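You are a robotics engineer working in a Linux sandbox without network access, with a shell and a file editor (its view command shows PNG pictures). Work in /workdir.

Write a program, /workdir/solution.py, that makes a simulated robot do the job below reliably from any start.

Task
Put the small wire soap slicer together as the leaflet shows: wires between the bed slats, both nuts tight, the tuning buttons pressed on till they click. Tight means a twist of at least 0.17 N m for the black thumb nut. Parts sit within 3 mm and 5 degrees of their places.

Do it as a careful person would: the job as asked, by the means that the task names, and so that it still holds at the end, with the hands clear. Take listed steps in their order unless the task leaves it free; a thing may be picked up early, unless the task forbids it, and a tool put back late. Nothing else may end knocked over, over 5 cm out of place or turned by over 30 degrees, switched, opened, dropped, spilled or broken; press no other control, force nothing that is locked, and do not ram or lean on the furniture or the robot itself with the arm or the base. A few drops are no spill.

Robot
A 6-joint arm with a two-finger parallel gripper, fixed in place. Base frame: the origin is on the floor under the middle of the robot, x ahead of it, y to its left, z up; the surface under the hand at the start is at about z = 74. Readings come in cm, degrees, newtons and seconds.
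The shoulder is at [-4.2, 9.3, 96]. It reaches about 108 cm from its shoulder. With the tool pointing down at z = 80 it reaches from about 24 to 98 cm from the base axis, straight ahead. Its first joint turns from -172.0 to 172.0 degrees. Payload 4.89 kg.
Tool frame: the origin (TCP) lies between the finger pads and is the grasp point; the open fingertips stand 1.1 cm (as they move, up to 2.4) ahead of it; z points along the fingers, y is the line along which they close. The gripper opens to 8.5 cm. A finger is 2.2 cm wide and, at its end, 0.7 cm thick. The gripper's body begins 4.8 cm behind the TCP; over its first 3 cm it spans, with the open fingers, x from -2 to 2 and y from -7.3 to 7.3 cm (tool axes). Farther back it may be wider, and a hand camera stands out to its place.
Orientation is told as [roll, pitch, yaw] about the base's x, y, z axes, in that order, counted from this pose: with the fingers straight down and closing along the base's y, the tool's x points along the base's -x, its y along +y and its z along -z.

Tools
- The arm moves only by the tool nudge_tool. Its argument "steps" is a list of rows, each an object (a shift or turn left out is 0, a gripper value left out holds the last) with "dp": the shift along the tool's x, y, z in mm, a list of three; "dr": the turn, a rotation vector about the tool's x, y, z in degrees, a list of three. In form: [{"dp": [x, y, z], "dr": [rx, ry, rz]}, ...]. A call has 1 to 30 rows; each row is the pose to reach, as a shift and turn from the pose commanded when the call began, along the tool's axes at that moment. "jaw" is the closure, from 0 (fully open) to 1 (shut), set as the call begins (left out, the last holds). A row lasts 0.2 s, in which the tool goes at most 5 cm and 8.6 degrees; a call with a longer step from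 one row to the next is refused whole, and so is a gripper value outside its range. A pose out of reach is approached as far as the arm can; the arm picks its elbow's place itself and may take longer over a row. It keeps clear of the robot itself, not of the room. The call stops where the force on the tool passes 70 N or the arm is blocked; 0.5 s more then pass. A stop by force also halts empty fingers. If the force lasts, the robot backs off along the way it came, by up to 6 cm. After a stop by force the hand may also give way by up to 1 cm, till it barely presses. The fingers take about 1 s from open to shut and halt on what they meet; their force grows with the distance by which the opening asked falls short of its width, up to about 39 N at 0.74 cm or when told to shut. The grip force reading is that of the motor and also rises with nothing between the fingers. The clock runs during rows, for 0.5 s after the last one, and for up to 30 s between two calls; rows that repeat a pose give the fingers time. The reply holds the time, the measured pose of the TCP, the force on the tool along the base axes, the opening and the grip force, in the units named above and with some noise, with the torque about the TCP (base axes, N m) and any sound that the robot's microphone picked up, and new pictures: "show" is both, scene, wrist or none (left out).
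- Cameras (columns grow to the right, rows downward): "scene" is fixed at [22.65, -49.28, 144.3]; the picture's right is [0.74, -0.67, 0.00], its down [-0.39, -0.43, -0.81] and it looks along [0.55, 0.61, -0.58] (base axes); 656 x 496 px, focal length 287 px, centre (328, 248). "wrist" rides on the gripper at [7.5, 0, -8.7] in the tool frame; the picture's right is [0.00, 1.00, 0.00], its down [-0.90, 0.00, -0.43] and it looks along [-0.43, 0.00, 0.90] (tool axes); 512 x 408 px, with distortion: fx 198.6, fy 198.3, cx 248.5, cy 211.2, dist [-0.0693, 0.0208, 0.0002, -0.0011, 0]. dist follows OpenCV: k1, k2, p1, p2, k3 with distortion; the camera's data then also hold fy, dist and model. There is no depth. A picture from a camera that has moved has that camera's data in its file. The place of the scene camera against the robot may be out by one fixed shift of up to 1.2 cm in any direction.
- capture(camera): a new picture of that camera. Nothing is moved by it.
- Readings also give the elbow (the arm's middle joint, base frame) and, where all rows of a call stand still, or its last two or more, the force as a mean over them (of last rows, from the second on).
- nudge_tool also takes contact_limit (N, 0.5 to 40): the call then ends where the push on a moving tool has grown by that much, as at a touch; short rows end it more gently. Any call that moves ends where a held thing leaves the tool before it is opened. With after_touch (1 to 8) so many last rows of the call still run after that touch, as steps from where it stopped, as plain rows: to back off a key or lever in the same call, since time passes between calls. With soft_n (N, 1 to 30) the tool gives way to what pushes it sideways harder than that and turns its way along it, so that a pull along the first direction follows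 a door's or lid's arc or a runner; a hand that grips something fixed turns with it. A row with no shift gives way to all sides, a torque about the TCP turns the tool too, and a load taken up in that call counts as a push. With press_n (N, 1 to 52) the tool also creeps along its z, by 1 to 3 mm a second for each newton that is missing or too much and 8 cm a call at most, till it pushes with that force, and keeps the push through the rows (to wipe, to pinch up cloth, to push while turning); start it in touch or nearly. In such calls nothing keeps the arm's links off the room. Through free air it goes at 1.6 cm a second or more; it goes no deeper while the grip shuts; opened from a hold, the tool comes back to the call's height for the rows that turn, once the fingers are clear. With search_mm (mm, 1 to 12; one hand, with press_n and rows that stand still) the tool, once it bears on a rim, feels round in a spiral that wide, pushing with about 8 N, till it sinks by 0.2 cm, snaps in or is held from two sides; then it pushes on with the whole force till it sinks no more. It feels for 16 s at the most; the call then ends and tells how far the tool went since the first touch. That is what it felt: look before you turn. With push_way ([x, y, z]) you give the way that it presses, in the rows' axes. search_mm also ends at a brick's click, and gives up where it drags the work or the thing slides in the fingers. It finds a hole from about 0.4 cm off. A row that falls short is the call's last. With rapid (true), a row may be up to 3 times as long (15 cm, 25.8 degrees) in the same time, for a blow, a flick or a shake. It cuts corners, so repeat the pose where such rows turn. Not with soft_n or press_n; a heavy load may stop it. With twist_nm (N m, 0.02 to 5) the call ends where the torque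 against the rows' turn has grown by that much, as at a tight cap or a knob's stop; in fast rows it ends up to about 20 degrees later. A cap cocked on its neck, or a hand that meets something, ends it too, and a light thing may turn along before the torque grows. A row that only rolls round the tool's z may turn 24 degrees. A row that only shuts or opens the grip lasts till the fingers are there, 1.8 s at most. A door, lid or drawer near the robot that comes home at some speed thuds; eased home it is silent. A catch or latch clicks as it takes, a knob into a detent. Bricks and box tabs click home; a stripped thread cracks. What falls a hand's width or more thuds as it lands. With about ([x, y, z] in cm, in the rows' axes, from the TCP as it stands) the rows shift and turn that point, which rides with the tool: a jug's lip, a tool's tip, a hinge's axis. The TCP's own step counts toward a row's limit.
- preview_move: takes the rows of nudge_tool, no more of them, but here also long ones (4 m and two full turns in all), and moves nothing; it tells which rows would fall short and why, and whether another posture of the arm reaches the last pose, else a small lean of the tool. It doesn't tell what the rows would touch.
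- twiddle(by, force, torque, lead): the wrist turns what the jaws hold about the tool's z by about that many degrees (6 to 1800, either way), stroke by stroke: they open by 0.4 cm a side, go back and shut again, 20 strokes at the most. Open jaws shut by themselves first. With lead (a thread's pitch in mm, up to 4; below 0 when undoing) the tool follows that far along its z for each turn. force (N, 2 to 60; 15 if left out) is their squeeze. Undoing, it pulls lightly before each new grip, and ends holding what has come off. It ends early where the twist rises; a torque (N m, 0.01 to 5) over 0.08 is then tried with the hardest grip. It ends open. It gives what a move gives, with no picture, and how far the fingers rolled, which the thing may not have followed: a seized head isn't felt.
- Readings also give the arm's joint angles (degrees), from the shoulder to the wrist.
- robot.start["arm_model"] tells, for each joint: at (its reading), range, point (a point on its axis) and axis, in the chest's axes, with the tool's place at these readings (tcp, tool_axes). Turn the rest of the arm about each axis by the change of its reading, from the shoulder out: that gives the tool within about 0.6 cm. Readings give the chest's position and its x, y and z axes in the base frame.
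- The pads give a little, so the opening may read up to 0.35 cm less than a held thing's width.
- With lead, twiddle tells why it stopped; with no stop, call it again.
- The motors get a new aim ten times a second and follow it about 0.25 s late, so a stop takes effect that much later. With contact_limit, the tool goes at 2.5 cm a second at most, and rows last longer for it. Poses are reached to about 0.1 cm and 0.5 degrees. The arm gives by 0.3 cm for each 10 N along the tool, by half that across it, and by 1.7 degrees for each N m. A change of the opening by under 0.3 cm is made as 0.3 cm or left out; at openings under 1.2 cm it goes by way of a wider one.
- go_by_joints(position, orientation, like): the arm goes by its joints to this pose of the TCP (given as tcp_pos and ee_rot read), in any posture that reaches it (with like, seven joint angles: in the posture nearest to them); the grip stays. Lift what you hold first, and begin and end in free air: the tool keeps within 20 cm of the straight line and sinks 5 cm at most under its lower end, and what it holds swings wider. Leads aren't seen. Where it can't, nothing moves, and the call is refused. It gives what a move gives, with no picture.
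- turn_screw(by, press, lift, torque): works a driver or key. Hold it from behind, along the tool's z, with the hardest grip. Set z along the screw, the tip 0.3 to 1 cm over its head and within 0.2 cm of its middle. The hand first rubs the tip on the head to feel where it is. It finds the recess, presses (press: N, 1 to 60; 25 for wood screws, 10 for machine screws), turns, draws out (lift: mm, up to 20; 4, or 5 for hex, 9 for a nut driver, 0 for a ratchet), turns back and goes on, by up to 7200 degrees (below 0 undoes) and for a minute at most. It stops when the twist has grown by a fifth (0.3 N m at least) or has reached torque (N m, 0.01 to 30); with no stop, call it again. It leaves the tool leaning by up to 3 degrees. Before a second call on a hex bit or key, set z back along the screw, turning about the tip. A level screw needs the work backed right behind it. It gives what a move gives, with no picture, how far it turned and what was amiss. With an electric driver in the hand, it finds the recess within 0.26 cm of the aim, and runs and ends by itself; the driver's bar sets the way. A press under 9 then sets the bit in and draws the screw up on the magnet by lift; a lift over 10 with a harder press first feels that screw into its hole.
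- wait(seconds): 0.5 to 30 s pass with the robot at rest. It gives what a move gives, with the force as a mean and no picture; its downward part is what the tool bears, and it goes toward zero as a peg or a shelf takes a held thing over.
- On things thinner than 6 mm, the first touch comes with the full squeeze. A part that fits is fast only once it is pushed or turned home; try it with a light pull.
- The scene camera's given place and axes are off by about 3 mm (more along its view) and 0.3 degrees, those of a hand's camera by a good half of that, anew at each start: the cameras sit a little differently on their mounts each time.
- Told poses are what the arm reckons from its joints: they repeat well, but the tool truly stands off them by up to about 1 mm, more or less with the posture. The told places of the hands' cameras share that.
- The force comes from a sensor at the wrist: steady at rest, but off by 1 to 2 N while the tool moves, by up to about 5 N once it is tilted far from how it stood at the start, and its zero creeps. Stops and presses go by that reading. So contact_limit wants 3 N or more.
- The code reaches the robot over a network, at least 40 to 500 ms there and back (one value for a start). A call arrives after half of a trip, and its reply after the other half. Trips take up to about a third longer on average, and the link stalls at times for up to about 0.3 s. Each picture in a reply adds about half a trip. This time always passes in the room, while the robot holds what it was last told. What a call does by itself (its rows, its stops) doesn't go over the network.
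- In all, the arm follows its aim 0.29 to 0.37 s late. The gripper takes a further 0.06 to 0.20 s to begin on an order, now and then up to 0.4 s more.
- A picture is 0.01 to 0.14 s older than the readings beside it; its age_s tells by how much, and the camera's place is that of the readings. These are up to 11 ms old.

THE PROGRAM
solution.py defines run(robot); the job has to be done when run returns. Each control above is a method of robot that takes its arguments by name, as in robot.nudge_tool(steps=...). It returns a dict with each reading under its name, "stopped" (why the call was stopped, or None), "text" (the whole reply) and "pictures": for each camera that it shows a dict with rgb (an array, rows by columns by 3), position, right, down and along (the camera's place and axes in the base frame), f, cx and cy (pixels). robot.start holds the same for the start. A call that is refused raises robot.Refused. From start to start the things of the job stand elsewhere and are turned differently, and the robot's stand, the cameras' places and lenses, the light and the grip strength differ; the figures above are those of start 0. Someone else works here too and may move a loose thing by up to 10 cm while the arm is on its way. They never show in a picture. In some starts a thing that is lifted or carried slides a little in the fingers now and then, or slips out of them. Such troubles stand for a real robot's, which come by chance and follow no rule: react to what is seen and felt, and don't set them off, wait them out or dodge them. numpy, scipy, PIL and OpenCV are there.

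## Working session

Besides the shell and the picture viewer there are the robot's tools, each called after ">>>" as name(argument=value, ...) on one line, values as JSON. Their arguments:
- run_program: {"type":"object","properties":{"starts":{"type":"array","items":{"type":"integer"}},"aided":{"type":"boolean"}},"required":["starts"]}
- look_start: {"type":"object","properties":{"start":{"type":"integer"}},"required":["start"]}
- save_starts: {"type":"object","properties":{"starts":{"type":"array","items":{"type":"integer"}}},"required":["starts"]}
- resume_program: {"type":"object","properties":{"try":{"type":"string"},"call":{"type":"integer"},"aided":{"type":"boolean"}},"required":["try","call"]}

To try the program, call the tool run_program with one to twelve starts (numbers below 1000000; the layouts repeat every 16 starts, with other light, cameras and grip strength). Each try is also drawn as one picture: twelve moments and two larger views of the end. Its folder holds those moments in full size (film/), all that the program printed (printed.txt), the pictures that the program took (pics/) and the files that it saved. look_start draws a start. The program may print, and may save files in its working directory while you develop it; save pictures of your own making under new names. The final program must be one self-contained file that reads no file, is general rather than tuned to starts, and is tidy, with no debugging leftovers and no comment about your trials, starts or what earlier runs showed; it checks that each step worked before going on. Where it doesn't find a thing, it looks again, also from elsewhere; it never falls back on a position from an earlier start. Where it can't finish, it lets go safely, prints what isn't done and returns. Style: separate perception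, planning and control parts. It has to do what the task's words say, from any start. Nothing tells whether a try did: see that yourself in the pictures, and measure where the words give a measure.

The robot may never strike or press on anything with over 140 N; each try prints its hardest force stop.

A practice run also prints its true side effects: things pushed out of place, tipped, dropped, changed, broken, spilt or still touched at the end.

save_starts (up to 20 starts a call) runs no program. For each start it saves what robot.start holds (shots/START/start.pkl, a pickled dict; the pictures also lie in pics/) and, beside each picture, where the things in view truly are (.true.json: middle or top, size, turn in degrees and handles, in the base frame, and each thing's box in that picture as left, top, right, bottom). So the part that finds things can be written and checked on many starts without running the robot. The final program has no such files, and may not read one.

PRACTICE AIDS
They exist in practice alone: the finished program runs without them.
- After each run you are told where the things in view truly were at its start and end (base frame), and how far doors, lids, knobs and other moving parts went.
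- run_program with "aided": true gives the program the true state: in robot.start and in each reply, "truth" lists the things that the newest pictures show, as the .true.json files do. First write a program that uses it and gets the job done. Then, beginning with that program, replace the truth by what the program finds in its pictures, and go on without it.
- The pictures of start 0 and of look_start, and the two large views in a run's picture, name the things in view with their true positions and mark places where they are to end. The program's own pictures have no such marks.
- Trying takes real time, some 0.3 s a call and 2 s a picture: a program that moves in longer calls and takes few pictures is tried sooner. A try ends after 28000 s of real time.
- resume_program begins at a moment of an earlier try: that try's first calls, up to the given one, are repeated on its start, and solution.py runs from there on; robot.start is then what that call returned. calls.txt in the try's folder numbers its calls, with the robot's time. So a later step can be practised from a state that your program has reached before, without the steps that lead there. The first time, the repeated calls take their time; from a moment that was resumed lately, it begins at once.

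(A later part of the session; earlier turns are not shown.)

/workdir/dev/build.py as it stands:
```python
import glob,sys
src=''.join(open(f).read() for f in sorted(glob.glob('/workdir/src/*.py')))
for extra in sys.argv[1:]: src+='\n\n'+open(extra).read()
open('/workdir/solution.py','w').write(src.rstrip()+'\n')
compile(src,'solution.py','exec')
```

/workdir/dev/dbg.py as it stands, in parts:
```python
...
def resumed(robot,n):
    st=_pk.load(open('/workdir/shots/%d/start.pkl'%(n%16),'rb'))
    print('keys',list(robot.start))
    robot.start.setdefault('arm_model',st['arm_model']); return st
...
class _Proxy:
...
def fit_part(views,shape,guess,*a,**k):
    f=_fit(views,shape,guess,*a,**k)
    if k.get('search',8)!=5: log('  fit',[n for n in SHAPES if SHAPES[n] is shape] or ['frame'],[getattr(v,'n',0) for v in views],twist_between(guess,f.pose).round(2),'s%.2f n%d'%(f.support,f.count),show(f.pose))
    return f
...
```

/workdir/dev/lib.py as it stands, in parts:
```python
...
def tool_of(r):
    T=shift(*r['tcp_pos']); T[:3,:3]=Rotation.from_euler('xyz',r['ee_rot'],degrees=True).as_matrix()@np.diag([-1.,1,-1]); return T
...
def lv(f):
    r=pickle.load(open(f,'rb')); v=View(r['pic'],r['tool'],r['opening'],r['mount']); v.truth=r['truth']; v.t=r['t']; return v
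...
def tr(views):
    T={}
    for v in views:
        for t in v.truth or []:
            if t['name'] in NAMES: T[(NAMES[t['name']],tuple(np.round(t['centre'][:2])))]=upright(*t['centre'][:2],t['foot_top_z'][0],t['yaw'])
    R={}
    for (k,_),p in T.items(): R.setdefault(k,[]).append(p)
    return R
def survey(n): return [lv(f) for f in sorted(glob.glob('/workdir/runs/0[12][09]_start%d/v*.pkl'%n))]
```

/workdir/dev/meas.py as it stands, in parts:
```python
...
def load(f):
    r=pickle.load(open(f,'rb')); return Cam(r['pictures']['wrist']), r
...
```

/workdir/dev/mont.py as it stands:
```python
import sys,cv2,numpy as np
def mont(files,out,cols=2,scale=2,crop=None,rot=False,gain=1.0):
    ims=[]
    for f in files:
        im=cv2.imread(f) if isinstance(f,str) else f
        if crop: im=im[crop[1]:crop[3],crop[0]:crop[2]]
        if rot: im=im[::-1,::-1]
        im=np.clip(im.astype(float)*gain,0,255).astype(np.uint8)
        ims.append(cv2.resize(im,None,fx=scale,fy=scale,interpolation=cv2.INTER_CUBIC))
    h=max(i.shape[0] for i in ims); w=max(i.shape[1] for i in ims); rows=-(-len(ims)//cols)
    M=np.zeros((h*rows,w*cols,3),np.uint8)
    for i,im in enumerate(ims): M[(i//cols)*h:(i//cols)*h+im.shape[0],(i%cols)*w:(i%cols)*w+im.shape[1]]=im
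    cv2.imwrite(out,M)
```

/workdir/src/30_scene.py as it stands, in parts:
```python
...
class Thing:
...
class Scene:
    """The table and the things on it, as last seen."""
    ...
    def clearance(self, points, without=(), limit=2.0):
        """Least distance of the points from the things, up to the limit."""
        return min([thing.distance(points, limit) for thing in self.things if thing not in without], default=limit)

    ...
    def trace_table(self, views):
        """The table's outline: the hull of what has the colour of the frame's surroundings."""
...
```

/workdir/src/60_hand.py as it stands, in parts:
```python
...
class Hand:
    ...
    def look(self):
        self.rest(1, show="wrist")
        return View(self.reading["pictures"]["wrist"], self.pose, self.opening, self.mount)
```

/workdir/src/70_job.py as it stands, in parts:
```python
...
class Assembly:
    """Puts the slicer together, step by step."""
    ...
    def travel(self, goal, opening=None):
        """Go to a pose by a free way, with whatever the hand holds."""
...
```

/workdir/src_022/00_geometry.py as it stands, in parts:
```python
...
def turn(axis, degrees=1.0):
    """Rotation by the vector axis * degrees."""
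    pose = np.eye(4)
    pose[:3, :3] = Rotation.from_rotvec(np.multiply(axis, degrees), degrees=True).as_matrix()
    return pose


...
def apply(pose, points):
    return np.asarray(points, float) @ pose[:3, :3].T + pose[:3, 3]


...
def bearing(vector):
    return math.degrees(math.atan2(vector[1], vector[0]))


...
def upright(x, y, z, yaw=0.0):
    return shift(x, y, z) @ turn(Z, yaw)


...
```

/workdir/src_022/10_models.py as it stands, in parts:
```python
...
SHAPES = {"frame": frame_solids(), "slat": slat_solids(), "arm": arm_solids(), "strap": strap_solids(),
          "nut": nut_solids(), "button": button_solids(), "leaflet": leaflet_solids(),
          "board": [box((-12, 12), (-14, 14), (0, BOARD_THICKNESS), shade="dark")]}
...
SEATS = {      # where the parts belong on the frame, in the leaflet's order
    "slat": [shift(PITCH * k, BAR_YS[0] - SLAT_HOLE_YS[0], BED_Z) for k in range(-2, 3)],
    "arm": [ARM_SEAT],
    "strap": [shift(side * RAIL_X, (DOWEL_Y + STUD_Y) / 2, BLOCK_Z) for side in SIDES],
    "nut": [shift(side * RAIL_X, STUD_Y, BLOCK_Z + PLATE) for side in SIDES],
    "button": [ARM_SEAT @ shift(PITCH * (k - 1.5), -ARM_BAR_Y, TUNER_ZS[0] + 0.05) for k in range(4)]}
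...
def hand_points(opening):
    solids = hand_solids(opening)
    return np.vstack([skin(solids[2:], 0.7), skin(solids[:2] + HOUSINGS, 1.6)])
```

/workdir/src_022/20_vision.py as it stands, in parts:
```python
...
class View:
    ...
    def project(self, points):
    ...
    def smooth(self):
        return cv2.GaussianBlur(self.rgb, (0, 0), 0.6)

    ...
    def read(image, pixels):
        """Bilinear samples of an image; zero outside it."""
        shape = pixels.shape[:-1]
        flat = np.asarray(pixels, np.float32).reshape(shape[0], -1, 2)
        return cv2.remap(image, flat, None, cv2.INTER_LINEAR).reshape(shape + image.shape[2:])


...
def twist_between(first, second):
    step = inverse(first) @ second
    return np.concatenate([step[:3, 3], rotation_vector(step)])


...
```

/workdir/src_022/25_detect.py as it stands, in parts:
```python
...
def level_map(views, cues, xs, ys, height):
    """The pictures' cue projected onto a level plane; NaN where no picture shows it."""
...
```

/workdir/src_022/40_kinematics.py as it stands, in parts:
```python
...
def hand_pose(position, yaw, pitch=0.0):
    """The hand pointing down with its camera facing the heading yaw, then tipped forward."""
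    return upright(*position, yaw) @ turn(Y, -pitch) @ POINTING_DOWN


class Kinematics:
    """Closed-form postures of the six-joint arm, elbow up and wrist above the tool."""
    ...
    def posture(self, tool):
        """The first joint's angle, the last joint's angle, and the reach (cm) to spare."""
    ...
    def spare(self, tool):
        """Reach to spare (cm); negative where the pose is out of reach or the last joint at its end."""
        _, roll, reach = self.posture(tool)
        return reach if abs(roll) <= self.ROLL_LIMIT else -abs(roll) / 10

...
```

View /workdir/runs/023_start56/film.png

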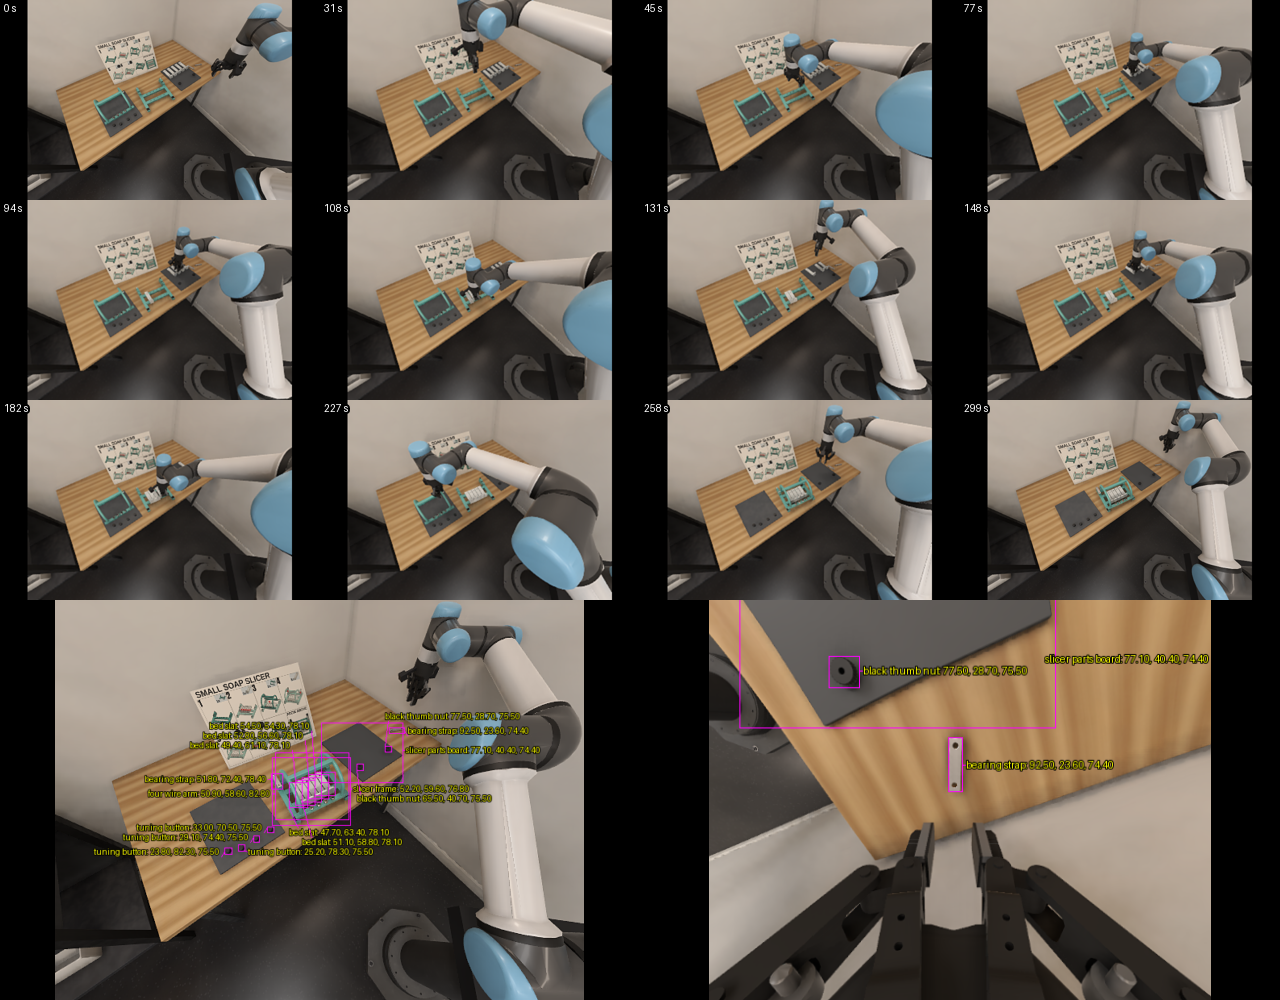

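```bash
cd /workdir && tail -4 runs/023_start56/calls.txt | cut -c1-300; python - <<'E'
import pickle,numpy as np
np.set_printoptions(precision=2,suppress=True)
s=pickle.load(open('shots/8/start.pkl','rb'))
m=s['arm_model']
for k in m: print(k,np.array(m[k]).tolist())
print(s['elbow'],s['chest position'])
E
cat > dev/twall.py <<'E'
exec(open('/workdir/dev/lib.py').read())
import re
ims=[]
for d in sys.argv[1:]:
    V=[lv(f) for f in sorted(glob.glob(d+'/v*.pkl'))[:5]]
    xs=np.arange(-30,170,0.5); ys=np.arange(-60,140,0.5)
    row=[]
    for h in (74,0):
        im=np.dstack([level_map(V,[v.smooth[...,c].copy() for v in V],xs,ys,h) for c in (2,1,0)])
        im=np.nan_to_num(im)[::-1,::-1].astype(np.uint8).copy()
        row.append(im)
    ims.append(np.vstack(row))
cv2.imwrite('/tmp/a.png',np.hstack(ims))
E
python dev/twall.py runs/023_start56 runs/023_start49 runs/023_start61 runs/023_start48
```

```text
119 290.6 s nudge_tool
120 296.2 s nudge_tool
121 297.2 s go_by_joints
122 298.7 s nudge_tool
at [21.05, -10.86, 0.0, 123.16, 112.27, 89.98, 21.01]
range [[-170.0, 170.0], [-95.0, 112.0], [0.0, 0.0], [2.0, 164.0], [-66.0, 273.0], [-170.0, 170.0], [-175.0, 175.0]]
point [[6.0, 0.0, 0.0], [1.04, 12.88, 0.0], [1.04, 12.88, 0.0], [-1.73, -2.22, 41.74], [32.12, 10.8, 26.87], [27.56, 22.66, 26.87], [36.89, 26.25, 16.86]]
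axis [[0.0, 0.0, 1.0], [-0.3592, 0.9333, 0.0], [0.0, 0.0, 0.0], [-0.3592, 0.9333, 0.0], [0.3592, -0.9333, 0.0], [-0.9333, -0.3592, 0.0006], [-0.0007, 0.0002, -1.0]]
slides [False, False, False, False, False, False, False]
tcp [36.88, 26.25, 2.66]
tool_axes [[-1.0, -0.0007, 0.0007], [-0.0007, 1.0, 0.0002], [-0.0007, 0.0002, -1.0]]
[-1.7, -2.21, 137.7] [0.01, -0.02, 96.01]
```

View /tmp/a.png

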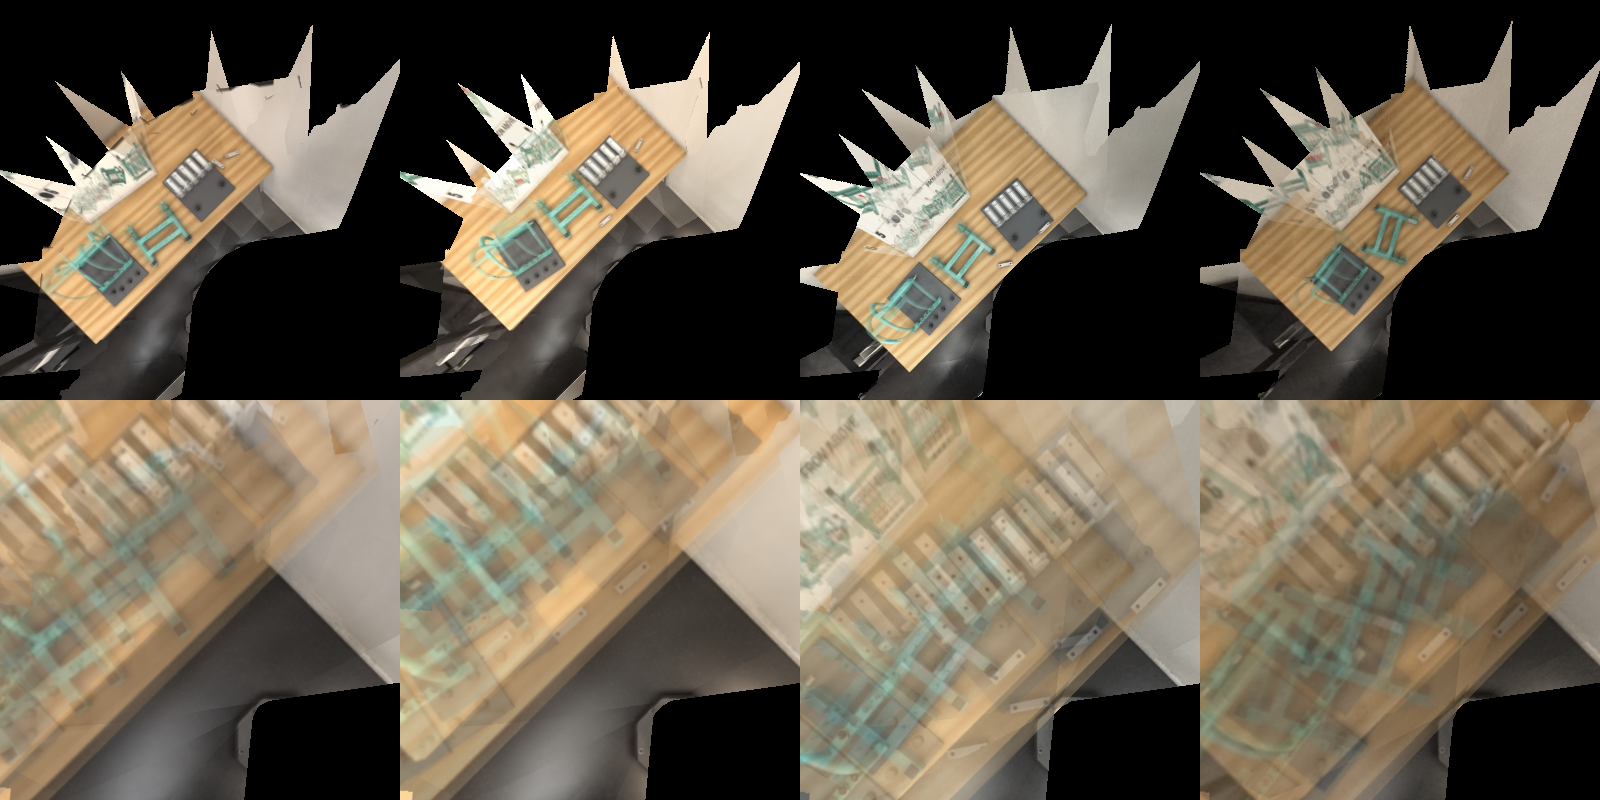

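```bash
cd /workdir && cat > dev/twall.py <<'E'
exec(open('/workdir/dev/lib.py').read())
import re
for n in range(16,32):
    V=survey(n)[:5]; T=tr(V)
    sc=Scene(); sc.things=[Thing('frame',T['frame'][0])]; sc.trace_table(V)
    (c,wh,a)=cv2.minAreaRect(sc.outline)
    a=(a+90)%90-90
    u=turn(Z,a)[:2,0]; v=turn(Z,a)[:2,1]; o=sc.outline[:,0]
    # wall foot
    us=np.arange(45,90,0.25); vs=np.arange(0,35,1.0)
    P=us[:,None,None]*np.append(u,0)+vs[None,:,None]*np.append(v,0)
    g=V[0] if abs(bearing(V[0].tool[:3,3]))<20 else V[-1]
    px=g.project(P); val=g.read(g.smooth.mean(axis=2),px); ok=g.read(g.clear,px)>.99
    d=np.where(ok[4:]&ok[:-4],val[4:]-val[:-4],0); foot=us[2:-2][d.argmax(axis=0)][d.max(axis=0)>30]
    st=[(p[:2,3]@u).round(1) for p in T.get('strap',[])]
    print(n%16,'angle %.1f'%a,'u %.1f..%.1f v %.1f..%.1f'%((o@u).min(),(o@u).max(),(o@v).min(),(o@v).max()),'wall',np.median(foot) if len(foot) else None,'straps',st,'slat',max((p[:2,3]@u).round(1) for p in T['slat']),'buttons',min((p[:2,3]@u).round(1) for p in T['button']))
k=Kinematics(pickle.load(open('shots/8/start.pkl','rb'))); print(vars(k))
u=turn(Z,-45)[:3,0]
for p in((91.55,25.8),(93.25,21.5)):
    tool=hand_pose((*p,88),0); pan=k.posture(tool)[0]; w=tool[:3,3]-k.offset*turn(Z,pan)[:3,1]-k.link*turn(Z,pan)[:3,0]
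    print(pan,w,w@u,tool[:3,3]@u)
E
python dev/twall.py; cat runs/023_start56/pics/*wrist.json | tail -c 600
```

```text
0 angle -45.0 u -57.1..68.8 v 47.5..116.1 wall 68.5 straps [np.float64(54.5), np.float64(32.9)] slat 45.4 buttons -32.6
1 angle -44.8 u -57.5..68.8 v 62.8..131.5 wall 68.5 straps [np.float64(16.3), np.float64(54.4)] slat 45.2 buttons -32.6
2 angle -45.0 u -57.4..69.5 v 57.9..127.2 wall 69.0 straps [np.float64(29.2), np.float64(15.5)] slat 45.4 buttons -25.8
3 angle -44.8 u -67.9..59.4 v 62.8..132.5 wall 58.75 straps [np.float64(49.3), np.float64(27.9)] slat 37.2 buttons -47.0
4 angle -44.8 u -77.1..49.0 v 52.9..121.5 wall 48.5 straps [np.float64(20.0), np.float64(34.4)] slat 25.8 buttons -54.0
5 angle -45.0 u -62.6..63.9 v 53.0..122.3 wall 63.25 straps [np.float64(49.1), np.float64(14.6)] slat 41.3 buttons -34.9
6 angle -44.7 u -62.4..63.9 v 52.9..122.2 wall 63.25 straps [np.float64(49.5), np.float64(22.2)] slat 41.6 buttons -34.1
7 angle -45.0 u -72.4..53.8 v 53.1..121.7 wall 54.0 straps [np.float64(38.1), np.float64(12.5)] slat 30.4 buttons -43.8
8 angle -44.8 u -67.5..59.2 v 62.6..131.9 wall 58.5 straps [np.float64(49.1), np.float64(40.7)] slat 35.8 buttons -41.0
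9 angle -44.8 u -72.1..54.2 v 47.9..116.4 wall 53.75 straps [np.float64(40.2), np.float64(22.9)] slat 30.6 buttons -47.8
10 angle -44.8 u -71.9..54.1 v 57.8..126.5 wall 54.0 straps [np.float64(16.8), np.float64(22.7)] slat 30.7 buttons -48.5
11 angle -45.0 u -57.1..69.4 v 52.6..122.3 wall 69.25 straps [np.float64(53.8), np.float64(27.6)] slat 45.4 buttons -27.3
12 angle -47.6 u -63.1..66.0 v 61.8..131.0 wall 67.75 straps [np.float64(14.3), np.float64(23.5)] slat 42.6 buttons -34.4
13 angle -45.0 u -72.7..53.5 v 48.0..116.6 wall 53.25 straps [np.float64(0.4), np.float64(27.1)] slat 31.5 buttons -47.1
14 angle -45.0 u -72.8..53.8 v 66.7..136.3 wall 53.25 straps [np.float64(4.5), np.float64(37.9)] slat 30.4 buttons -43.2
15 angle -45.0 u -72.8..53.8 v 57.6..126.5 wall 53.5 straps [np.float64(42.9), np.float64(35.1)] slat 30.6 buttons -50.9
{'base': array([ 6.01, -0.02, 96.01]), 'upper': np.float64(42.50296890711694), 'fore': np.float64(39.19914185039996), 'offset': np.float64(13.404226000000001), 'link': np.float64(10.008224336800037), 'hand': np.float64(24.204003565868724)}
8.168426839023027 [83.548 11.11  88.   ] 51.22145107221428 46.49227086301549
5.277662271595208 [84.517  7.232 88.   ] 54.648844940594444 50.734911550134775
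0.0002, -0.0011, 0], "model": "radial", "age_s": 0.047}{"position": [47.51, 69.31, 91.68], "right": [-0.5978, 0.8017, 0.001], "down": [0.7235, 0.539, 0.4313], "along": [0.3453, 0.2585, -0.9022], "f": 198.6, "cx": 248.5, "cy": 211.2, "fy": 198.3, "dist": [-0.0693, 0.0208, 0.0002, -0.0011, 0], "model": "radial", "age_s": 0.028}{"position": [47.6, 69.38, 92.7], "right": [-0.5977, 0.8017, -0.0026], "down": [0.7268, 0.5432, 0.4202], "along": [0.3384, 0.2493, -0.9074], "f": 198.6, "cx": 248.5, "cy": 211.2, "fy": 198.3, "dist": [-0.0693, 0.0208, 0.0002, -0.0011, 0], "model": "radial", "age_s": 0.023}
```

```bash
cd /workdir && grep -l "leant\|blocked" runs/*/log.txt; head -14 runs/023_start52/log.txt | cut -c1-250;  grep -h "leant\|blocked\|short" runs/02[23]*/log.txt | cut -c1-250 | head; python - <<'E'
exec(open('/workdir/dev/lib.py').read())
for n in range(16):
    s=pickle.load(open('shots/%d/start.pkl'%n,'rb')); k=Kinematics(s); T=tool_of(s); u=turn(Z,-45)[:3,0]
    pan=k.posture(T)[0]; w=T[:3,3]-k.offset*turn(Z,pan)[:3,1]-k.link*turn(Z,pan)[:3,0]
    print(n,np.round(T[:3,3]),'pan %.0f'%pan,'u tcp %.1f wrist %.1f'%(T[:3,3]@u,w@u), np.round(s['pictures']['scene']['position']))
E
```

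```text
runs/023_start52/log.txt
runs/023_start56/log.txt
> survey
    #1 1s nudge1  z35.50 F[0. 0. 0.] Tz0.00 w8.51 g0 
    #2 5s nudge11 {'jaw': 0.0} z30.81 F[-0.2  0.1  0. ] Tz0.00 w8.51 g0 ['the forearm leant on something, up to 33 N', 'stops so far: 1', 'stopped in row 11: the arm was blocked (forearm on something outside); the commanded pose is now the measured o
    #3 6s go_by  z30.82 F[ 0.  -0.1  0.1] Tz0.00 w8.51 g0 ['stops so far: 1']
    #4 7s nudge1 {'show': 'wrist'} z30.82 F[0.  0.1 0. ] Tz-0.01 w8.51 g0 ['stops so far: 1']
    #5 9s nudge10 {'jaw': 0.0} z30.02 F[-0.3  0.   0. ] Tz-0.01 w8.51 g0 ['stops so far: 1']
    #6 10s nudge1 {'show': 'wrist'} z30.02 F[ 0.  -0.1  0.1] Tz0.00 w8.51 g0 ['stops so far: 1']
    #7 13s nudge7 {'jaw': 0.0} z30.04 F[ 0.3  0.5 -0.3] Tz0.00 w8.51 g0 ['stops so far: 1']
    #8 14s nudge1 {'show': 'wrist'} z30.03 F[ 0.2  0.2 -0.2] Tz0.00 w8.51 g0 ['stops so far: 1']
    #9 16s nudge7 {'jaw': 0.0} z30.01 F[ 0.2  0.4 -0.2] Tz0.01 w8.51 g0 ['stops so far: 1']
    #10 17s nudge1 {'show': 'wrist'} z30.03 F[ 0.2  0.2 -0. ] Tz0.01 w8.51 g0 ['stops so far: 1']
    #11 19s nudge7 {'jaw': 0.0} z30.02 F[0.  0.5 0. ] Tz0.01 w8.51 g0 ['stops so far: 1']
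    #12 20s nudge1 {'show': 'wrist'} z30.02 F[ 0.1  0.3 -0.1] Tz0.00 w8.51 g0 ['stops so far: 1']
    #13 33s nudge30 {'jaw': 0.0} z15.03 F[-0.2  0.2  0.1] Tz0.00 w8.51 g0 ['stops so far: 1']
    #2 5s nudge11 {'jaw': 0.0} z30.81 F[-0.2  0.1  0. ] Tz0.00 w8.51 g0 ['the forearm leant on something, up to 33 N', 'stops so far: 1', 'stopped in row 11: the arm was blocked (forearm on something outside); the commanded pose is now the measured o
    #120 296s nudge22 {'jaw': 0.69} z13.82 F[ 0.   0.7 -0.5] Tz0.02 w2.59 g0 ['the forearm leant on something, up to 29 N', 'stops so far: 1', 'stopped in row 20: the arm was blocked (forearm on something outside); the commanded pose is now the measu
    #121 297s go_by  z13.85 F[-0.2  0.4 -0.3] Tz0.02 w2.59 g0 ['the forearm leant on something, up to 19 N', 'stops so far: 1']
    #122 299s nudge3  z16.83 F[ 0.  -0.5 -1.2] Tz0.00 w2.59 g0 ['the forearm leant on something, up to 5 N', 'stops so far: 1']
! pick Unreachable('stopped on the way: stopped in row 20: the arm was blocked (forearm on something outside); the commanded pose is now the measured one')
! mount Unreachable('stopped on the way: stopped in row 20: the arm was blocked (forearm on something outside); the commanded pose is now the measured one')
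! install Unreachable('stopped on the way: stopped in row 20: the arm was blocked (forearm on something outside); the commanded pose is now the measured one')
0 [ 27.  44. 106.] pan 48 u tcp -11.5 wrist 2.4 [ 23. -49. 144.]
1 [ 55.  11. 101.] pan -2 u tcp 30.8 wrist 32.5 [  6.  50. 144.]
2 [ 43.  27. 109.] pan 19 u tcp 11.5 wrist 19.2 [ 22.  64. 144.]
3 [ 54.  14. 101.] pan 1 u tcp 28.4 wrist 31.0 [ 22.  50. 144.]
4 [ 57.  25. 107.] pan 13 u tcp 22.5 wrist 28.6 [  6.  65. 144.]
5 [ 35.  26. 106.] pan 22 u tcp 6.3 wrist 14.7 [  6.  50. 128.]
6 [  5.  64. 103.] pan 79 u tcp -42.1 wrist -25.3 [ 22. -49. 129.]
7 [ 41.  28. 101.] pan 22 u tcp 8.8 wrist 17.2 [  6. -49. 145.]
8 [37. 26. 99.] pan 21 u tcp 7.5 wrist 15.7 [ 22.  65. 144.]
9 [ 26.  35. 108.] pan 41 u tcp -6.7 wrist 6.0 [  5.  65. 144.]
10 [ 36.  43. 106.] pan 40 u tcp -5.1 wrist 7.5 [  5. -49. 129.]
11 [ 39.  24. 102.] pan 17 u tcp 10.9 wrist 18.0 [ 22. -49. 129.]
12 [52. 22. 99.] pan 10 u tcp 21.3 wrist 26.5 [ 22.  50. 144.]
13 [ 23.  40. 101.] pan 49 u tcp -11.8 wrist 2.2 [ 40.  65. 144.]
14 [  6.  50. 105.] pan 75 u tcp -31.1 wrist -14.5 [  5. -49. 145.]
15 [ 48.  42. 105.] pan 32 u tcp 4.0 wrist 14.8 [  5. -49. 129.]
```

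```bash
cd /workdir && grep -h -B7 -A3 "search_mm" runs/023_start49/log.txt | cut -c1-330 | grep -v "go_by\|show\|^>" | head -24; echo; awk '/install nut/{c=1} /screw_down/{c=0} c' runs/023_start50/log.txt | cut -c1-300 | grep -v "go_by\|show\|^> low\|nudge[34] " | head -48
```

```text
  fit ['button'] [50] [-0.01  0.01 -0.01 -0.01  0.01  0.  ] s0.62 n13 [56.95 47.90 80.89|-18.4 0.0]
  fit ['frame'] [50] [ 0.    0.    0.02 -0.01 -0.    0.01] s0.75 n733 [65.27 53.29 73.94|-48.6 0.0]
    #341 828s nudge9 {'contact_limit': 5} z8.26 F[0.3 0.3 0.8] Tz0.02 w1.79 g24 ["stopped in row 8: the force on the tool changed by as much as was asked; the commanded pose now lies on the row's line, as far along as the tool got"]
< lower_onto 0.63 [-0.02 -0.06  0.63 -0.01  0.07  0.16]
    #343 835s nudge2 {'press_n': 8, 'search_mm': 3} z7.73 F[-0.1 -0.2  7.3] Tz0.00 w1.79 g24 ['the tool went since the first touch: [-0.13, -0.13, 0.02]', 'stopped in row 2: it sank and bears again, or is held from two sides; the commanded pose is now the measured one']
    #345 838s nudge3 {'jaw': 0.68} z7.73 F[1.  0.6 0.5] Tz0.00 w2.71 g0 
--
  fit ['button'] [55] [ 0.01  0.01 -0.01 -0.01 -0.08  0.  ] s0.79 n14 [58.89 45.67 80.88|-18.4 0.3]
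  fit ['frame'] [55] [ 0.    0.01 -0.01 -0.    0.    0.01] s0.79 n921 [65.28 53.27 73.92|-48.4 0.0]
    #377 888s nudge9 {'contact_limit': 5} z8.37 F[0.4 0.8 0.6] Tz0.02 w1.79 g24 ["stopped in row 6: the force on the tool changed by as much as was asked; the commanded pose now lies on the row's line, as far along as the tool got"]
< lower_onto 0.78 [ 0.03  0.02  0.78 -0.13 -0.33  0.02]
    #379 893s nudge2 {'press_n': 8, 'search_mm': 3} z7.71 F[-0.1  0.4  7.4] Tz0.02 w1.79 g24 ['the tool went since the first touch: [-0.17, -0.07, -0.66]', 'stopped in row 2: it sank and bears again, or is held from two sides; the commanded pose is now the measured one']
    #381 896s nudge3 {'jaw': 0.68} z7.71 F[0.7 0.6 0.6] Tz0.02 w2.71 g0 
--
  fit ['button'] [60] [ 0.03  0.   -0.02 -0.   -0.17  0.  ] s0.79 n14 [60.77 43.58 80.83|-18.5 0.3]
  fit ['frame'] [60] [ 0.01 -0.    0.    0.02  0.02 -0.01] s0.80 n1039 [65.26 53.25 73.92|-48.5 0.0]
    #414 947s nudge9 {'contact_limit': 5} z8.18 F[-0.1 -0.5  0. ] Tz0.01 w1.79 g24 ["stopped in row 7: the force on the tool changed by as much as was asked; the commanded pose now lies on the row's line, as far along as the tool got"]
< lower_onto 0.61 [-0.04 -0.05  0.61 -0.25  0.07  0.01]
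    #416 956s nudge2 {'press_n': 8, 'search_mm': 3} z7.68 F[-0.3 -0.3  7.9] Tz0.01 w1.79 g24 ['the tool went since the first touch: [0.03, 0.09, 0.0]', 'stopped in row 2: it sank and bears again, or is held from two sides; the commanded pose is now the measured one']
    #418 958s nudge3 {'jaw': 0.68} z7.68 F[0.6 0.5 0.6] Tz0.01 w2.71 g0 

> install nut [-10.40 9.90 4.90|0.0 0.0]
> mount nut[69.15 30.08 75.22|-0.0 0.0] [-10.40 9.90 4.90|0.0 0.0]
> pick nut[69.15 30.08 75.22|-0.0 0.0] [-10.40 9.90 4.90|162.0 0.0]
    #125 265s nudge15 {'jaw': 0.61} z8.45 F[-0.8  0.7 -0.7] Tz0.00 w3.27 g0 
  fit ['nut'] [33] [ 0.01  0.04  0.   -0.    0.   -0.06] s0.97 n65 [69.17 30.12 75.23|-0.1 0.0]
    #128 269s nudge5 {'contact_limit': 6} z3.93 F[-0.3  0.7  0.1] Tz0.00 w3.27 g0 
    #131 279s nudge25  z10.09 F[-0.2  0.7 -0.4] Tz-0.01 w2.48 g43 
  fit ['nut'] [34] [-0.13 -0.04  0.03  0.05  0.12 -0.  ] s0.95 n40 [65.35 65.53 81.42|111.4 0.1]
  fit ['frame'] [34] [ 0.02 -0.06  0.05 -0.01  0.02 -0.06] s0.82 n601 [64.22 51.25 74.48|-50.7 0.0]
    #134 283s nudge8 {'contact_limit': 5} z8.74 F[ 3.   2.6 -1.8] Tz0.02 w2.48 g42 ["stopped in row 6: the force on the tool changed by as much as was asked; the commanded pose now lies on the row's line, as far along as the tool got"]
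< lower_onto 0.67 [-0.08 -0.03  0.67  0.04  0.14  0.07]
  fit ['nut'] [35] [-0.04 -0.03  0.01  0.03  0.38  0.  ] s1.00 n41 [65.29 65.57 81.41|111.4 0.5]
  fit ['frame'] [35] [-0.01  0.01  0.02 -0.02  0.01  0.04] s0.78 n597 [64.21 51.26 74.45|-50.6 0.0]
    #139 290s nudge8 {'contact_limit': 5} z8.95 F[0.  0.6 0.2] Tz-0.01 w2.48 g43 ["stopped in row 6: the force on the tool changed by as much as was asked; the commanded pose now lies on the row's line, as far along as the tool got"]
< lower_onto 0.91 [0.05 0.03 0.91 0.16 0.1  0.03]
  fit ['nut'] [36] [-0.11 -0.01  0.04  0.01  0.8  -0.  ] s0.71 n41 [65.26 65.51 81.39|111.4 0.9]
  fit ['frame'] [36] [ 0.02 -0.    0.03 -0.02  0.01  0.16] s0.82 n587 [64.23 51.24 74.45|-50.5 0.0]
    #144 296s nudge8 {'contact_limit': 5} z8.79 F[-0.4  0.7  0.9] Tz0.00 w2.48 g43 ["stopped in row 7: the force on the tool changed by as much as was asked; the commanded pose now lies on the row's line, as far along as the tool got"]
< lower_onto 0.79 [ 0.    0.04  0.79  0.07  0.19 -0.23]
    #146 302s nudge2 {'press_n': 8, 'search_mm': 3} z8.78 F[-1.3 -0.6  7.5] Tz0.02 w2.48 g43 ['the tool went since the first touch: [-0.01, -0.02, -0.01]', 'stopped in row 2: it sank and bears again, or is held from two sides; the commanded pose is now the measured one']
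  fit ['nut'] [37] [-0.07  0.01 -0.01 -0.01  0.46  0.  ] s1.00 n41 [65.24 65.47 81.36|111.4 0.5]
  fit ['frame'] [37] [-0.04 -0.03  0.02 -0.02  0.01  0.28] s0.78 n570 [64.18 51.25 74.45|-50.2 0.0]
    #151 309s nudge8 {'contact_limit': 5} z8.80 F[-0.4  0.7  0.1] Tz0.00 w2.48 g43 ["stopped in row 5: the force on the tool changed by as much as was asked; the commanded pose now lies on the row's line, as far along as the tool got"]
< lower_onto 0.79 [-0.04  0.04  0.79  0.06 -0.16 -0.01]
    #153 314s nudge2 {'press_n': 8, 'search_mm': 3} z8.79 F[-1.3 -0.7  7.3] Tz-0.03 w2.48 g42 ['the tool went since the first touch: [-0.01, -0.02, -0.01]', 'stopped in row 2: it sank and bears again, or is held from two sides; the commanded pose is now the measured one']
  fit ['nut'] [38] [-0.04  0.06 -0.   -0.08  0.86 -0.  ] s1.00 n41 [65.10 65.47 81.36|112.0 0.9]
  fit ['frame'] [38] [-0.06 -0.06 -0.   -0.02  0.01  0.23] s0.81 n532 [64.10 51.25 74.42|-50.0 0.0]
    #158 321s nudge8 {'contact_limit': 5} z8.92 F[0.  0.6 0.2] Tz-0.01 w2.48 g42 ["stopped in row 5: the force on the tool changed by as much as was asked; the commanded pose now lies on the row's line, as far along as the tool got"]
< lower_onto 0.93 [-0.08 -0.04  0.93  0.08  0.01 -0.03]
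    #160 339s nudge2 {'press_n': 8, 'search_mm': 3} z8.82 F[0.7 1.  6.3] Tz-0.02 w2.48 g43 ['the tool went since the first touch: [-0.43, -0.04, -0.1]']
! mount Mishap('a nut does not go into its seat')
> put_back
    #162 346s nudge25  z6.89 F[-0.1  0.4  0. ] Tz-0.02 w2.48 g42 
    #163 350s nudge12 {'contact_limit': 5} z4.17 F[-0.2  0.5  0.2] Tz0.01 w2.48 g43 ["stopped in row 12: the force on the tool changed by as much as was asked; the commanded pose now lies on the row's line, as far along as the tool got"]
> release
> mount nut[69.17 30.12 75.23|14.9 0.0] [-10.40 9.90 4.90|0.0 0.0]
> pick nut[69.17 30.12 75.23|14.9 0.0] [-10.40 9.90 4.90|162.0 0.0]
  fit ['nut'] [39] [ 0.29 -0.01  0.    0.    0.    0.  ] s0.92 n65 [69.45 30.18 75.23|14.9 0.0]
    #170 360s nudge5 {'contact_limit': 6} z3.96 F[-0.7  0.9  0.4] Tz-0.01 w3.35 g0 
    #173 369s nudge25  z10.09 F[-0.1  0.4 -0.4] Tz0.01 w2.43 g43 
  fit ['nut'] [40] [-0.16 -0.05  0.    0.07  0.13 -0.  ] s0.97 n39 [65.05 65.48 81.36|112.0 0.2]
  fit ['frame'] [40] [-0.13 -0.15 -0.01 -0.01  0.02  0.84] s0.82 n561 [63.91 51.26 74.41|-49.1 0.0]
  fit ['nut'] [41] [-0.03 -0.    0.05  0.01  0.34  0.  ] s0.97 n39 [64.62 65.53 81.40|112.9 0.5]
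  fit ['frame'] [41] [-0.   -0.    0.   -0.02  0.02  0.05] s0.79 n596 [63.90 51.26 74.43|-49.1 0.0]
    #178 376s nudge8 {'contact_limit': 5} z8.64 F[ 0.6  1.  -2.2] Tz0.03 w2.43 g43 ["stopped in row 6: the force on the tool changed by as much as was asked; the commanded pose now lies on the row's line, as far along as the tool got"]
< lower_onto 0.61 [ 0.05  0.04  0.61 -0.24  0.18  0.07]
> start_thread
    #180 380s nudge8  z8.60 F[-4.7 -1.4  0.8] Tz0.02 w2.43 g43 
```

```bash
cd /workdir && grep -B3 -A8 "\[29\]" runs/023_start61/log.txt | cut -c1-200; grep -B10 "did not close" runs/023_start60/log.txt | cut -c1-160 | head -11; grep -A3 "> search" runs/023_start60/log.txt | head -1;  grep "> mount nut" runs/023_start60/log.txt; grep -B7 "lower_onto 0.22" runs/023_start54/log.txt | cut -c1-160; python - <<'E'
exec(open('/workdir/dev/lib.py').read())
g=lambda n,k:cv2.resize(lv('runs/023_start%d/v%03d.pkl'%(n,k)).rgb[...,::-1].astype(np.uint8),None,fx=1.5,fy=1.5,interpolation=cv2.INTER_CUBIC)
n57=len(glob.glob('runs/023_start57/v*.pkl'))
cv2.imwrite('/tmp/a.png',np.vstack([np.hstack([g(61,29),g(61,31)]),np.hstack([g(57,n57-1),g(57,n57)])]))
print(n57)
E
```

```text
> lower_onto [0.00 -1.70 2.60|0.0 0.0]
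    #102 227s nudge14  z18.33 F[-0.3 -0.4 -4.1] Tz0.03 w1.60 g33 
    #103 228s nudge1 {'show': 'wrist'} z18.37 F[-0.8 -0.4 -4.4] Tz0.01 w1.60 g33 
  fit ['arm'] [29] [-0.04  0.02 -0.31  0.1   0.15 -0.09] s0.45 n440 [40.36 56.31 79.62|-38.0 0.3]
! lower_onto Mishap('a arm has turned in the fingers')
! mount Mishap('a arm has turned in the fingers')
> put_back
    #104 232s nudge14  z16.16 F[-0.6 -0.3 -4.1] Tz0.03 w1.60 g33 
    #105 235s nudge12 {'contact_limit': 5} z14.27 F[-0.8 -0.8 -1.4] Tz0.00 w1.60 g33 ["stopped in row 10: the force on the tool changed by as much as was asked; the commanded pose now lies on the row'
> release
    #106 236s go_by  z14.27 F[-0.6 -0.6 -3.4] Tz0.00 w1.60 g33 
    #107 238s nudge3 {'jaw': 0.53} z14.26 F[-0.7 -0.4 -0.5] Tz0.03 w4.03 g0 
> mount nut[72.88 32.44 74.81|-0.0 0.0] [-10.40 9.90 4.90|0.0 0.0]
> pick nut[72.88 32.44 74.81|-0.0 0.0] [-10.40 9.90 4.90|162.0 0.0]
    #134 305s nudge20 {'jaw': 0.61} z8.02 F[ 0.1 -0.7  0.1] Tz0.03 w3.26 g0 
    #135 306s nudge1 {'show': 'wrist'} z8.01 F[ 0.2 -0.5  0.2] Tz0.02 w3.26 g0 
  fit ['nut'] [36] [-0.02  0.05  0.   -0.    0.   -0.1 ] s0.87 n65 [72.86 32.49 74.81|-0.1 0.0]
    #136 307s nudge3  z5.49 F[ 0.1 -0.5  0.2] Tz0.00 w3.26 g0 
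    #137 309s nudge5 {'contact_limit': 6} z3.56 F[-0.3 -0.6 -0.2] Tz0.00 w3.26 g0 
    #138 310s nudge3 {'jaw': 1.0} z3.55 F[-0.  -0.4  0. ] Tz-0.02 w0.00 g34 
    #139 312s nudge3 {'jaw': 0.61} z3.55 F[-0.  -0.4 -0. ] Tz0.00 w3.26 g0 
    #140 314s nudge4  z8.03 F[ 0.  -0.3 -0.2] Tz-0.02 w3.26 g0 
! pick Mishap('the fingers did not close on the part')
> search nut
> mount nut[72.88 32.44 74.81|-0.0 0.0] [-10.40 9.90 4.90|0.0 0.0]
> mount nut[72.86 32.49 74.81|-0.1 0.0] [-10.40 9.90 4.90|0.0 0.0]
> mount nut[77.53 28.39 74.82|0.1 0.0] [-10.40 9.90 4.90|0.0 0.0]
> mount nut[84.61 20.15 74.81|0.0 0.0] [10.40 9.90 4.90|0.0 0.0]
> lower_onto [-10.40 9.90 4.90|162.0 0.0]
    #130 288s nudge27  z9.46 F[ 0.5 -0.1 -0.3] Tz0.01 w2.40 g39 
    #131 289s nudge1 {'show': 'wrist'} z9.49 F[ 0.4 -0.2 -0.1] Tz0.01 w2.40 g39 
  fit ['nut'] [34] [ 0.08  0.04  0.05 -0.06 -0.12  0.  ] s0.80 n40 [49.81 64.12 80.84|126.5 0.3]
  fit ['frame'] [34] [ 0.   -0.02  0.06 -0.01 -0.    0.2 ] s0.76 n639 [52.65 49.92 73.93|-35.2 0.0]
    #132 290s go_by  z9.17 F[ 0.6 -0.3  0. ] Tz0.04 w2.40 g39 
    #133 293s nudge8 {'contact_limit': 5} z7.70 F[ 0.2 -0.4  0.8] Tz0.02 w2.40 g38 ["stopped in row 8: the force on the tool changed by as much as was asked; th
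< lower_onto 0.22 [0.05 0.08 0.22 0.03 0.17 0.2 ]
43
```

View /tmp/a.png

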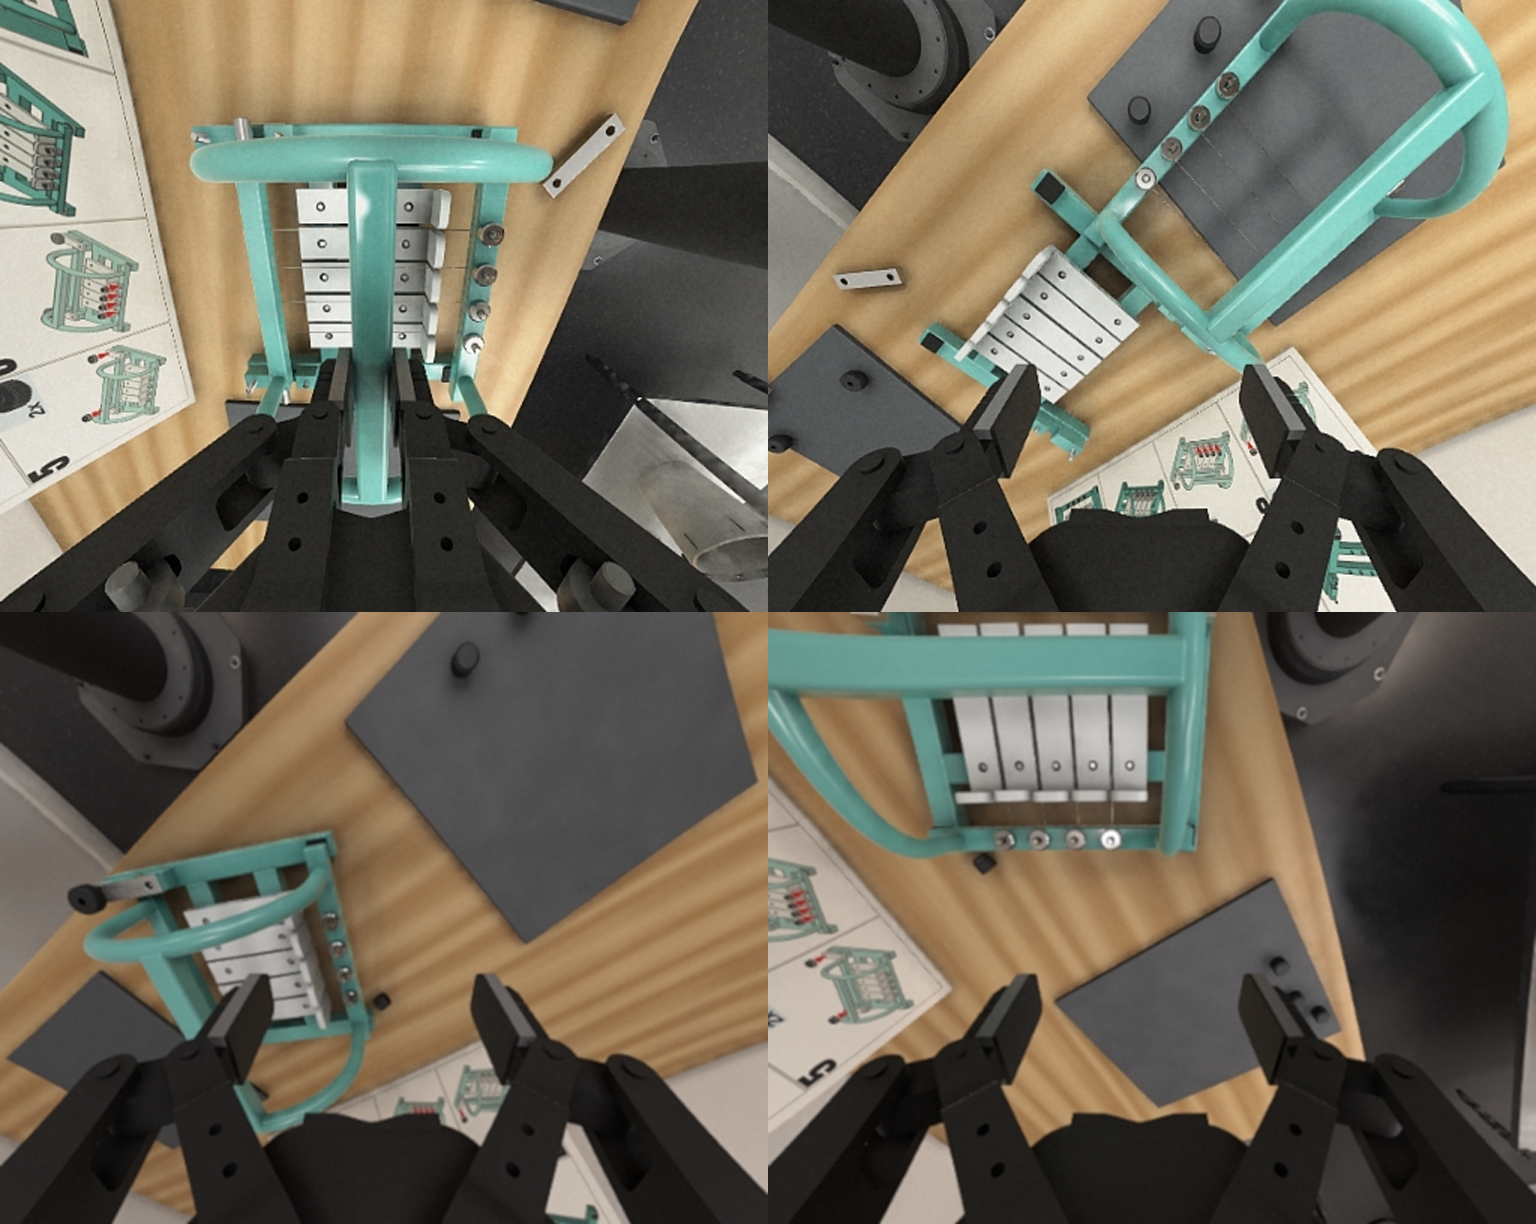

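```bash
cd /workdir && cat > dev/e10.py <<'E'
def run(robot):
    robot=_Proxy(robot); resumed(robot,57)
    A=Assembly(robot); h=A.hand; sc=A.scene; sc.level=73.72
    for t in robot.start['truth']:
        if 'button' in t['name']: print(t)
    fr=upright(39.8,51.0,73.72,-162); sc.things=[Thing('frame',fr)]+[Thing(k,fr@s,s) for k in('slat','arm','strap','nut') for s in SEATS[k]]
    p=np.array([43.8,65.4,73.72])
    for yaw in (-170,-125,-80,-35,10,55,100,145):
        for hh,back in ((5,0),(6,3),(9,3),(12,4),(18,0)):
            pose=hand_pose(p+(0,back,hh),yaw)
            if h.kinematics.spare(pose)>0 and sc.clearance(apply(pose,hand_points(5.0)))>1.0:
                A.travel(pose,5.0); h.look(); print(yaw,hh,back); break
E
python dev/build.py dev/dbg.py dev/e10.py; tail -1 runs/023_start57/calls.txt; python - <<'E'
exec(open('/workdir/dev/lib.py').read())
v=lv('runs/023_start61/v029.pkl'); g=upright(40.40,56.31,79.93,-38.0)
f=fit_part([v],SHAPES['arm'],g,(0.5,0.04,1.0,0.3,6,0.3),search=16); print(twist_between(g,f.pose),f.support)
E
```

```text
289 805.1 s nudge_tool
[ 0.008 -0.002 -1.101  0.1   -0.043  0.144] 0.8373223353826602
```

>>> resume_program(try="023_start57", call=289, aided=true)

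```text
start 57: the program ran to its end; ended at 845 s after 15 calls; force stops 0; side effects: none; picture: runs/024_start57/film.png
truly, at the start (base frame, cm): slicer frame middle [39.8, 51.1, 76.8], turned -162.0 degrees; four wire arm middle [18.6, 79.5, 81.0], turned -39.0 degrees; bed slat middle [61.1, 44.7, 76.7], turned -45.0 degrees; bed slat middle [64.4, 41.3, 76.7], turned -45.0 degrees; bed slat middle [67.7, 38.0, 76.7], turned -45.0 degrees; bed slat middle [71.0, 34.7, 76.7], turned -45.0 degrees; bed slat middle [74.4, 31.4, 76.7], turned -45.0 degrees; bearing strap middle [80.8, 24.2, 74.4], turned 83.0 degrees; bearing strap middle [53.7, 21.6, 75.1], turned 117.0 degrees; tuning button middle [3.5, 71.3, 75.5], turned 11.0 degrees; tuning button middle [7.5, 70.2, 75.5], turned -39.0 degrees; tuning button middle [11.8, 66.7, 75.5], turned -39.0 degrees; tuning button middle [16.1, 63.2, 75.5], turned -39.0 degrees; black thumb nut middle [51.3, 33.7, 75.5], turned -45.0 degrees; black thumb nut middle [63.4, 21.6, 75.5], turned -45.0 degrees; slicer parts board middle [63.0, 33.3, 74.4], turned -45.0 degrees
truly, at the end (base frame, cm): slicer frame middle [39.8, 51.0, 76.8], turned -162.0 degrees; four wire arm middle [39.3, 52.6, 82.8], turned -162.0 degrees; bed slat middle [44.8, 54.1, 78.1], turned -162.0 degrees; bed slat middle [42.1, 53.1, 78.1], turned -162.0 degrees; bed slat middle [39.3, 52.3, 78.1], turned -162.0 degrees; bed slat middle [36.6, 51.4, 78.1], turned -162.0 degrees; bed slat middle [33.9, 50.5, 78.1], turned -162.0 degrees; bearing strap middle [32.1, 40.8, 78.4], turned -162.0 degrees; bearing strap middle [51.9, 47.2, 78.4], turned -162.0 degrees; tuning button middle [3.5, 71.3, 75.5], turned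 11.0 degrees; tuning button middle [7.5, 70.2, 75.5], turned -39.0 degrees; tuning button middle [11.8, 66.7, 75.5], turned -39.0 degrees; tuning button middle [43.8, 65.4, 74.9], turned -125.0 degrees; black thumb nut middle [52.7, 44.8, 79.6], turned -84.0 degrees; black thumb nut middle [32.9, 38.4, 79.6], turned 40.0 degrees; soap slicer leaflet middle [67.6, 73.2, 87.3], turned -47.0 degrees
keys ['stopped', 'text', 't', 'tcp_pos', 'ee_rot', 'ft_force', 'mean force', 'wrist_torque', 'width', 'grasp_force', 'joint angles', 'elbow', "joints allow a turn about the tool's z of", 'chest position', 'chest axes', 'truth', 'pictures', 'arm_model']
{'name': 'tuning button', 'centre': [3.5, 71.3, 75.5], 'size': [1.8, 1.8, 1.5], 'yaw': 11.0, 'tilt': 0, 'foot_top_z': [74.8, 76.3]}
{'name': 'tuning button', 'centre': [7.5, 70.2, 75.5], 'size': [1.8, 1.8, 1.5], 'yaw': -39.0, 'tilt': 0, 'foot_top_z': [74.8, 76.3]}
{'name': 'tuning button', 'centre': [11.8, 66.7, 75.5], 'size': [1.8, 1.8, 1.5], 'yaw': -39.0, 'tilt': 0, 'foot_top_z': [74.8, 76.3]}
{'name': 'tuning button', 'centre': [43.8, 65.4, 74.9], 'size': [1.8, 1.8, 1.5], 'yaw': -125.0, 'tilt': 90, 'foot_top_z': [73.8, 76.0]}
-170 12 4
-80 6 3
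-35 6 3
10 12 4
55 6 3
100 9 3
145 6 3
```

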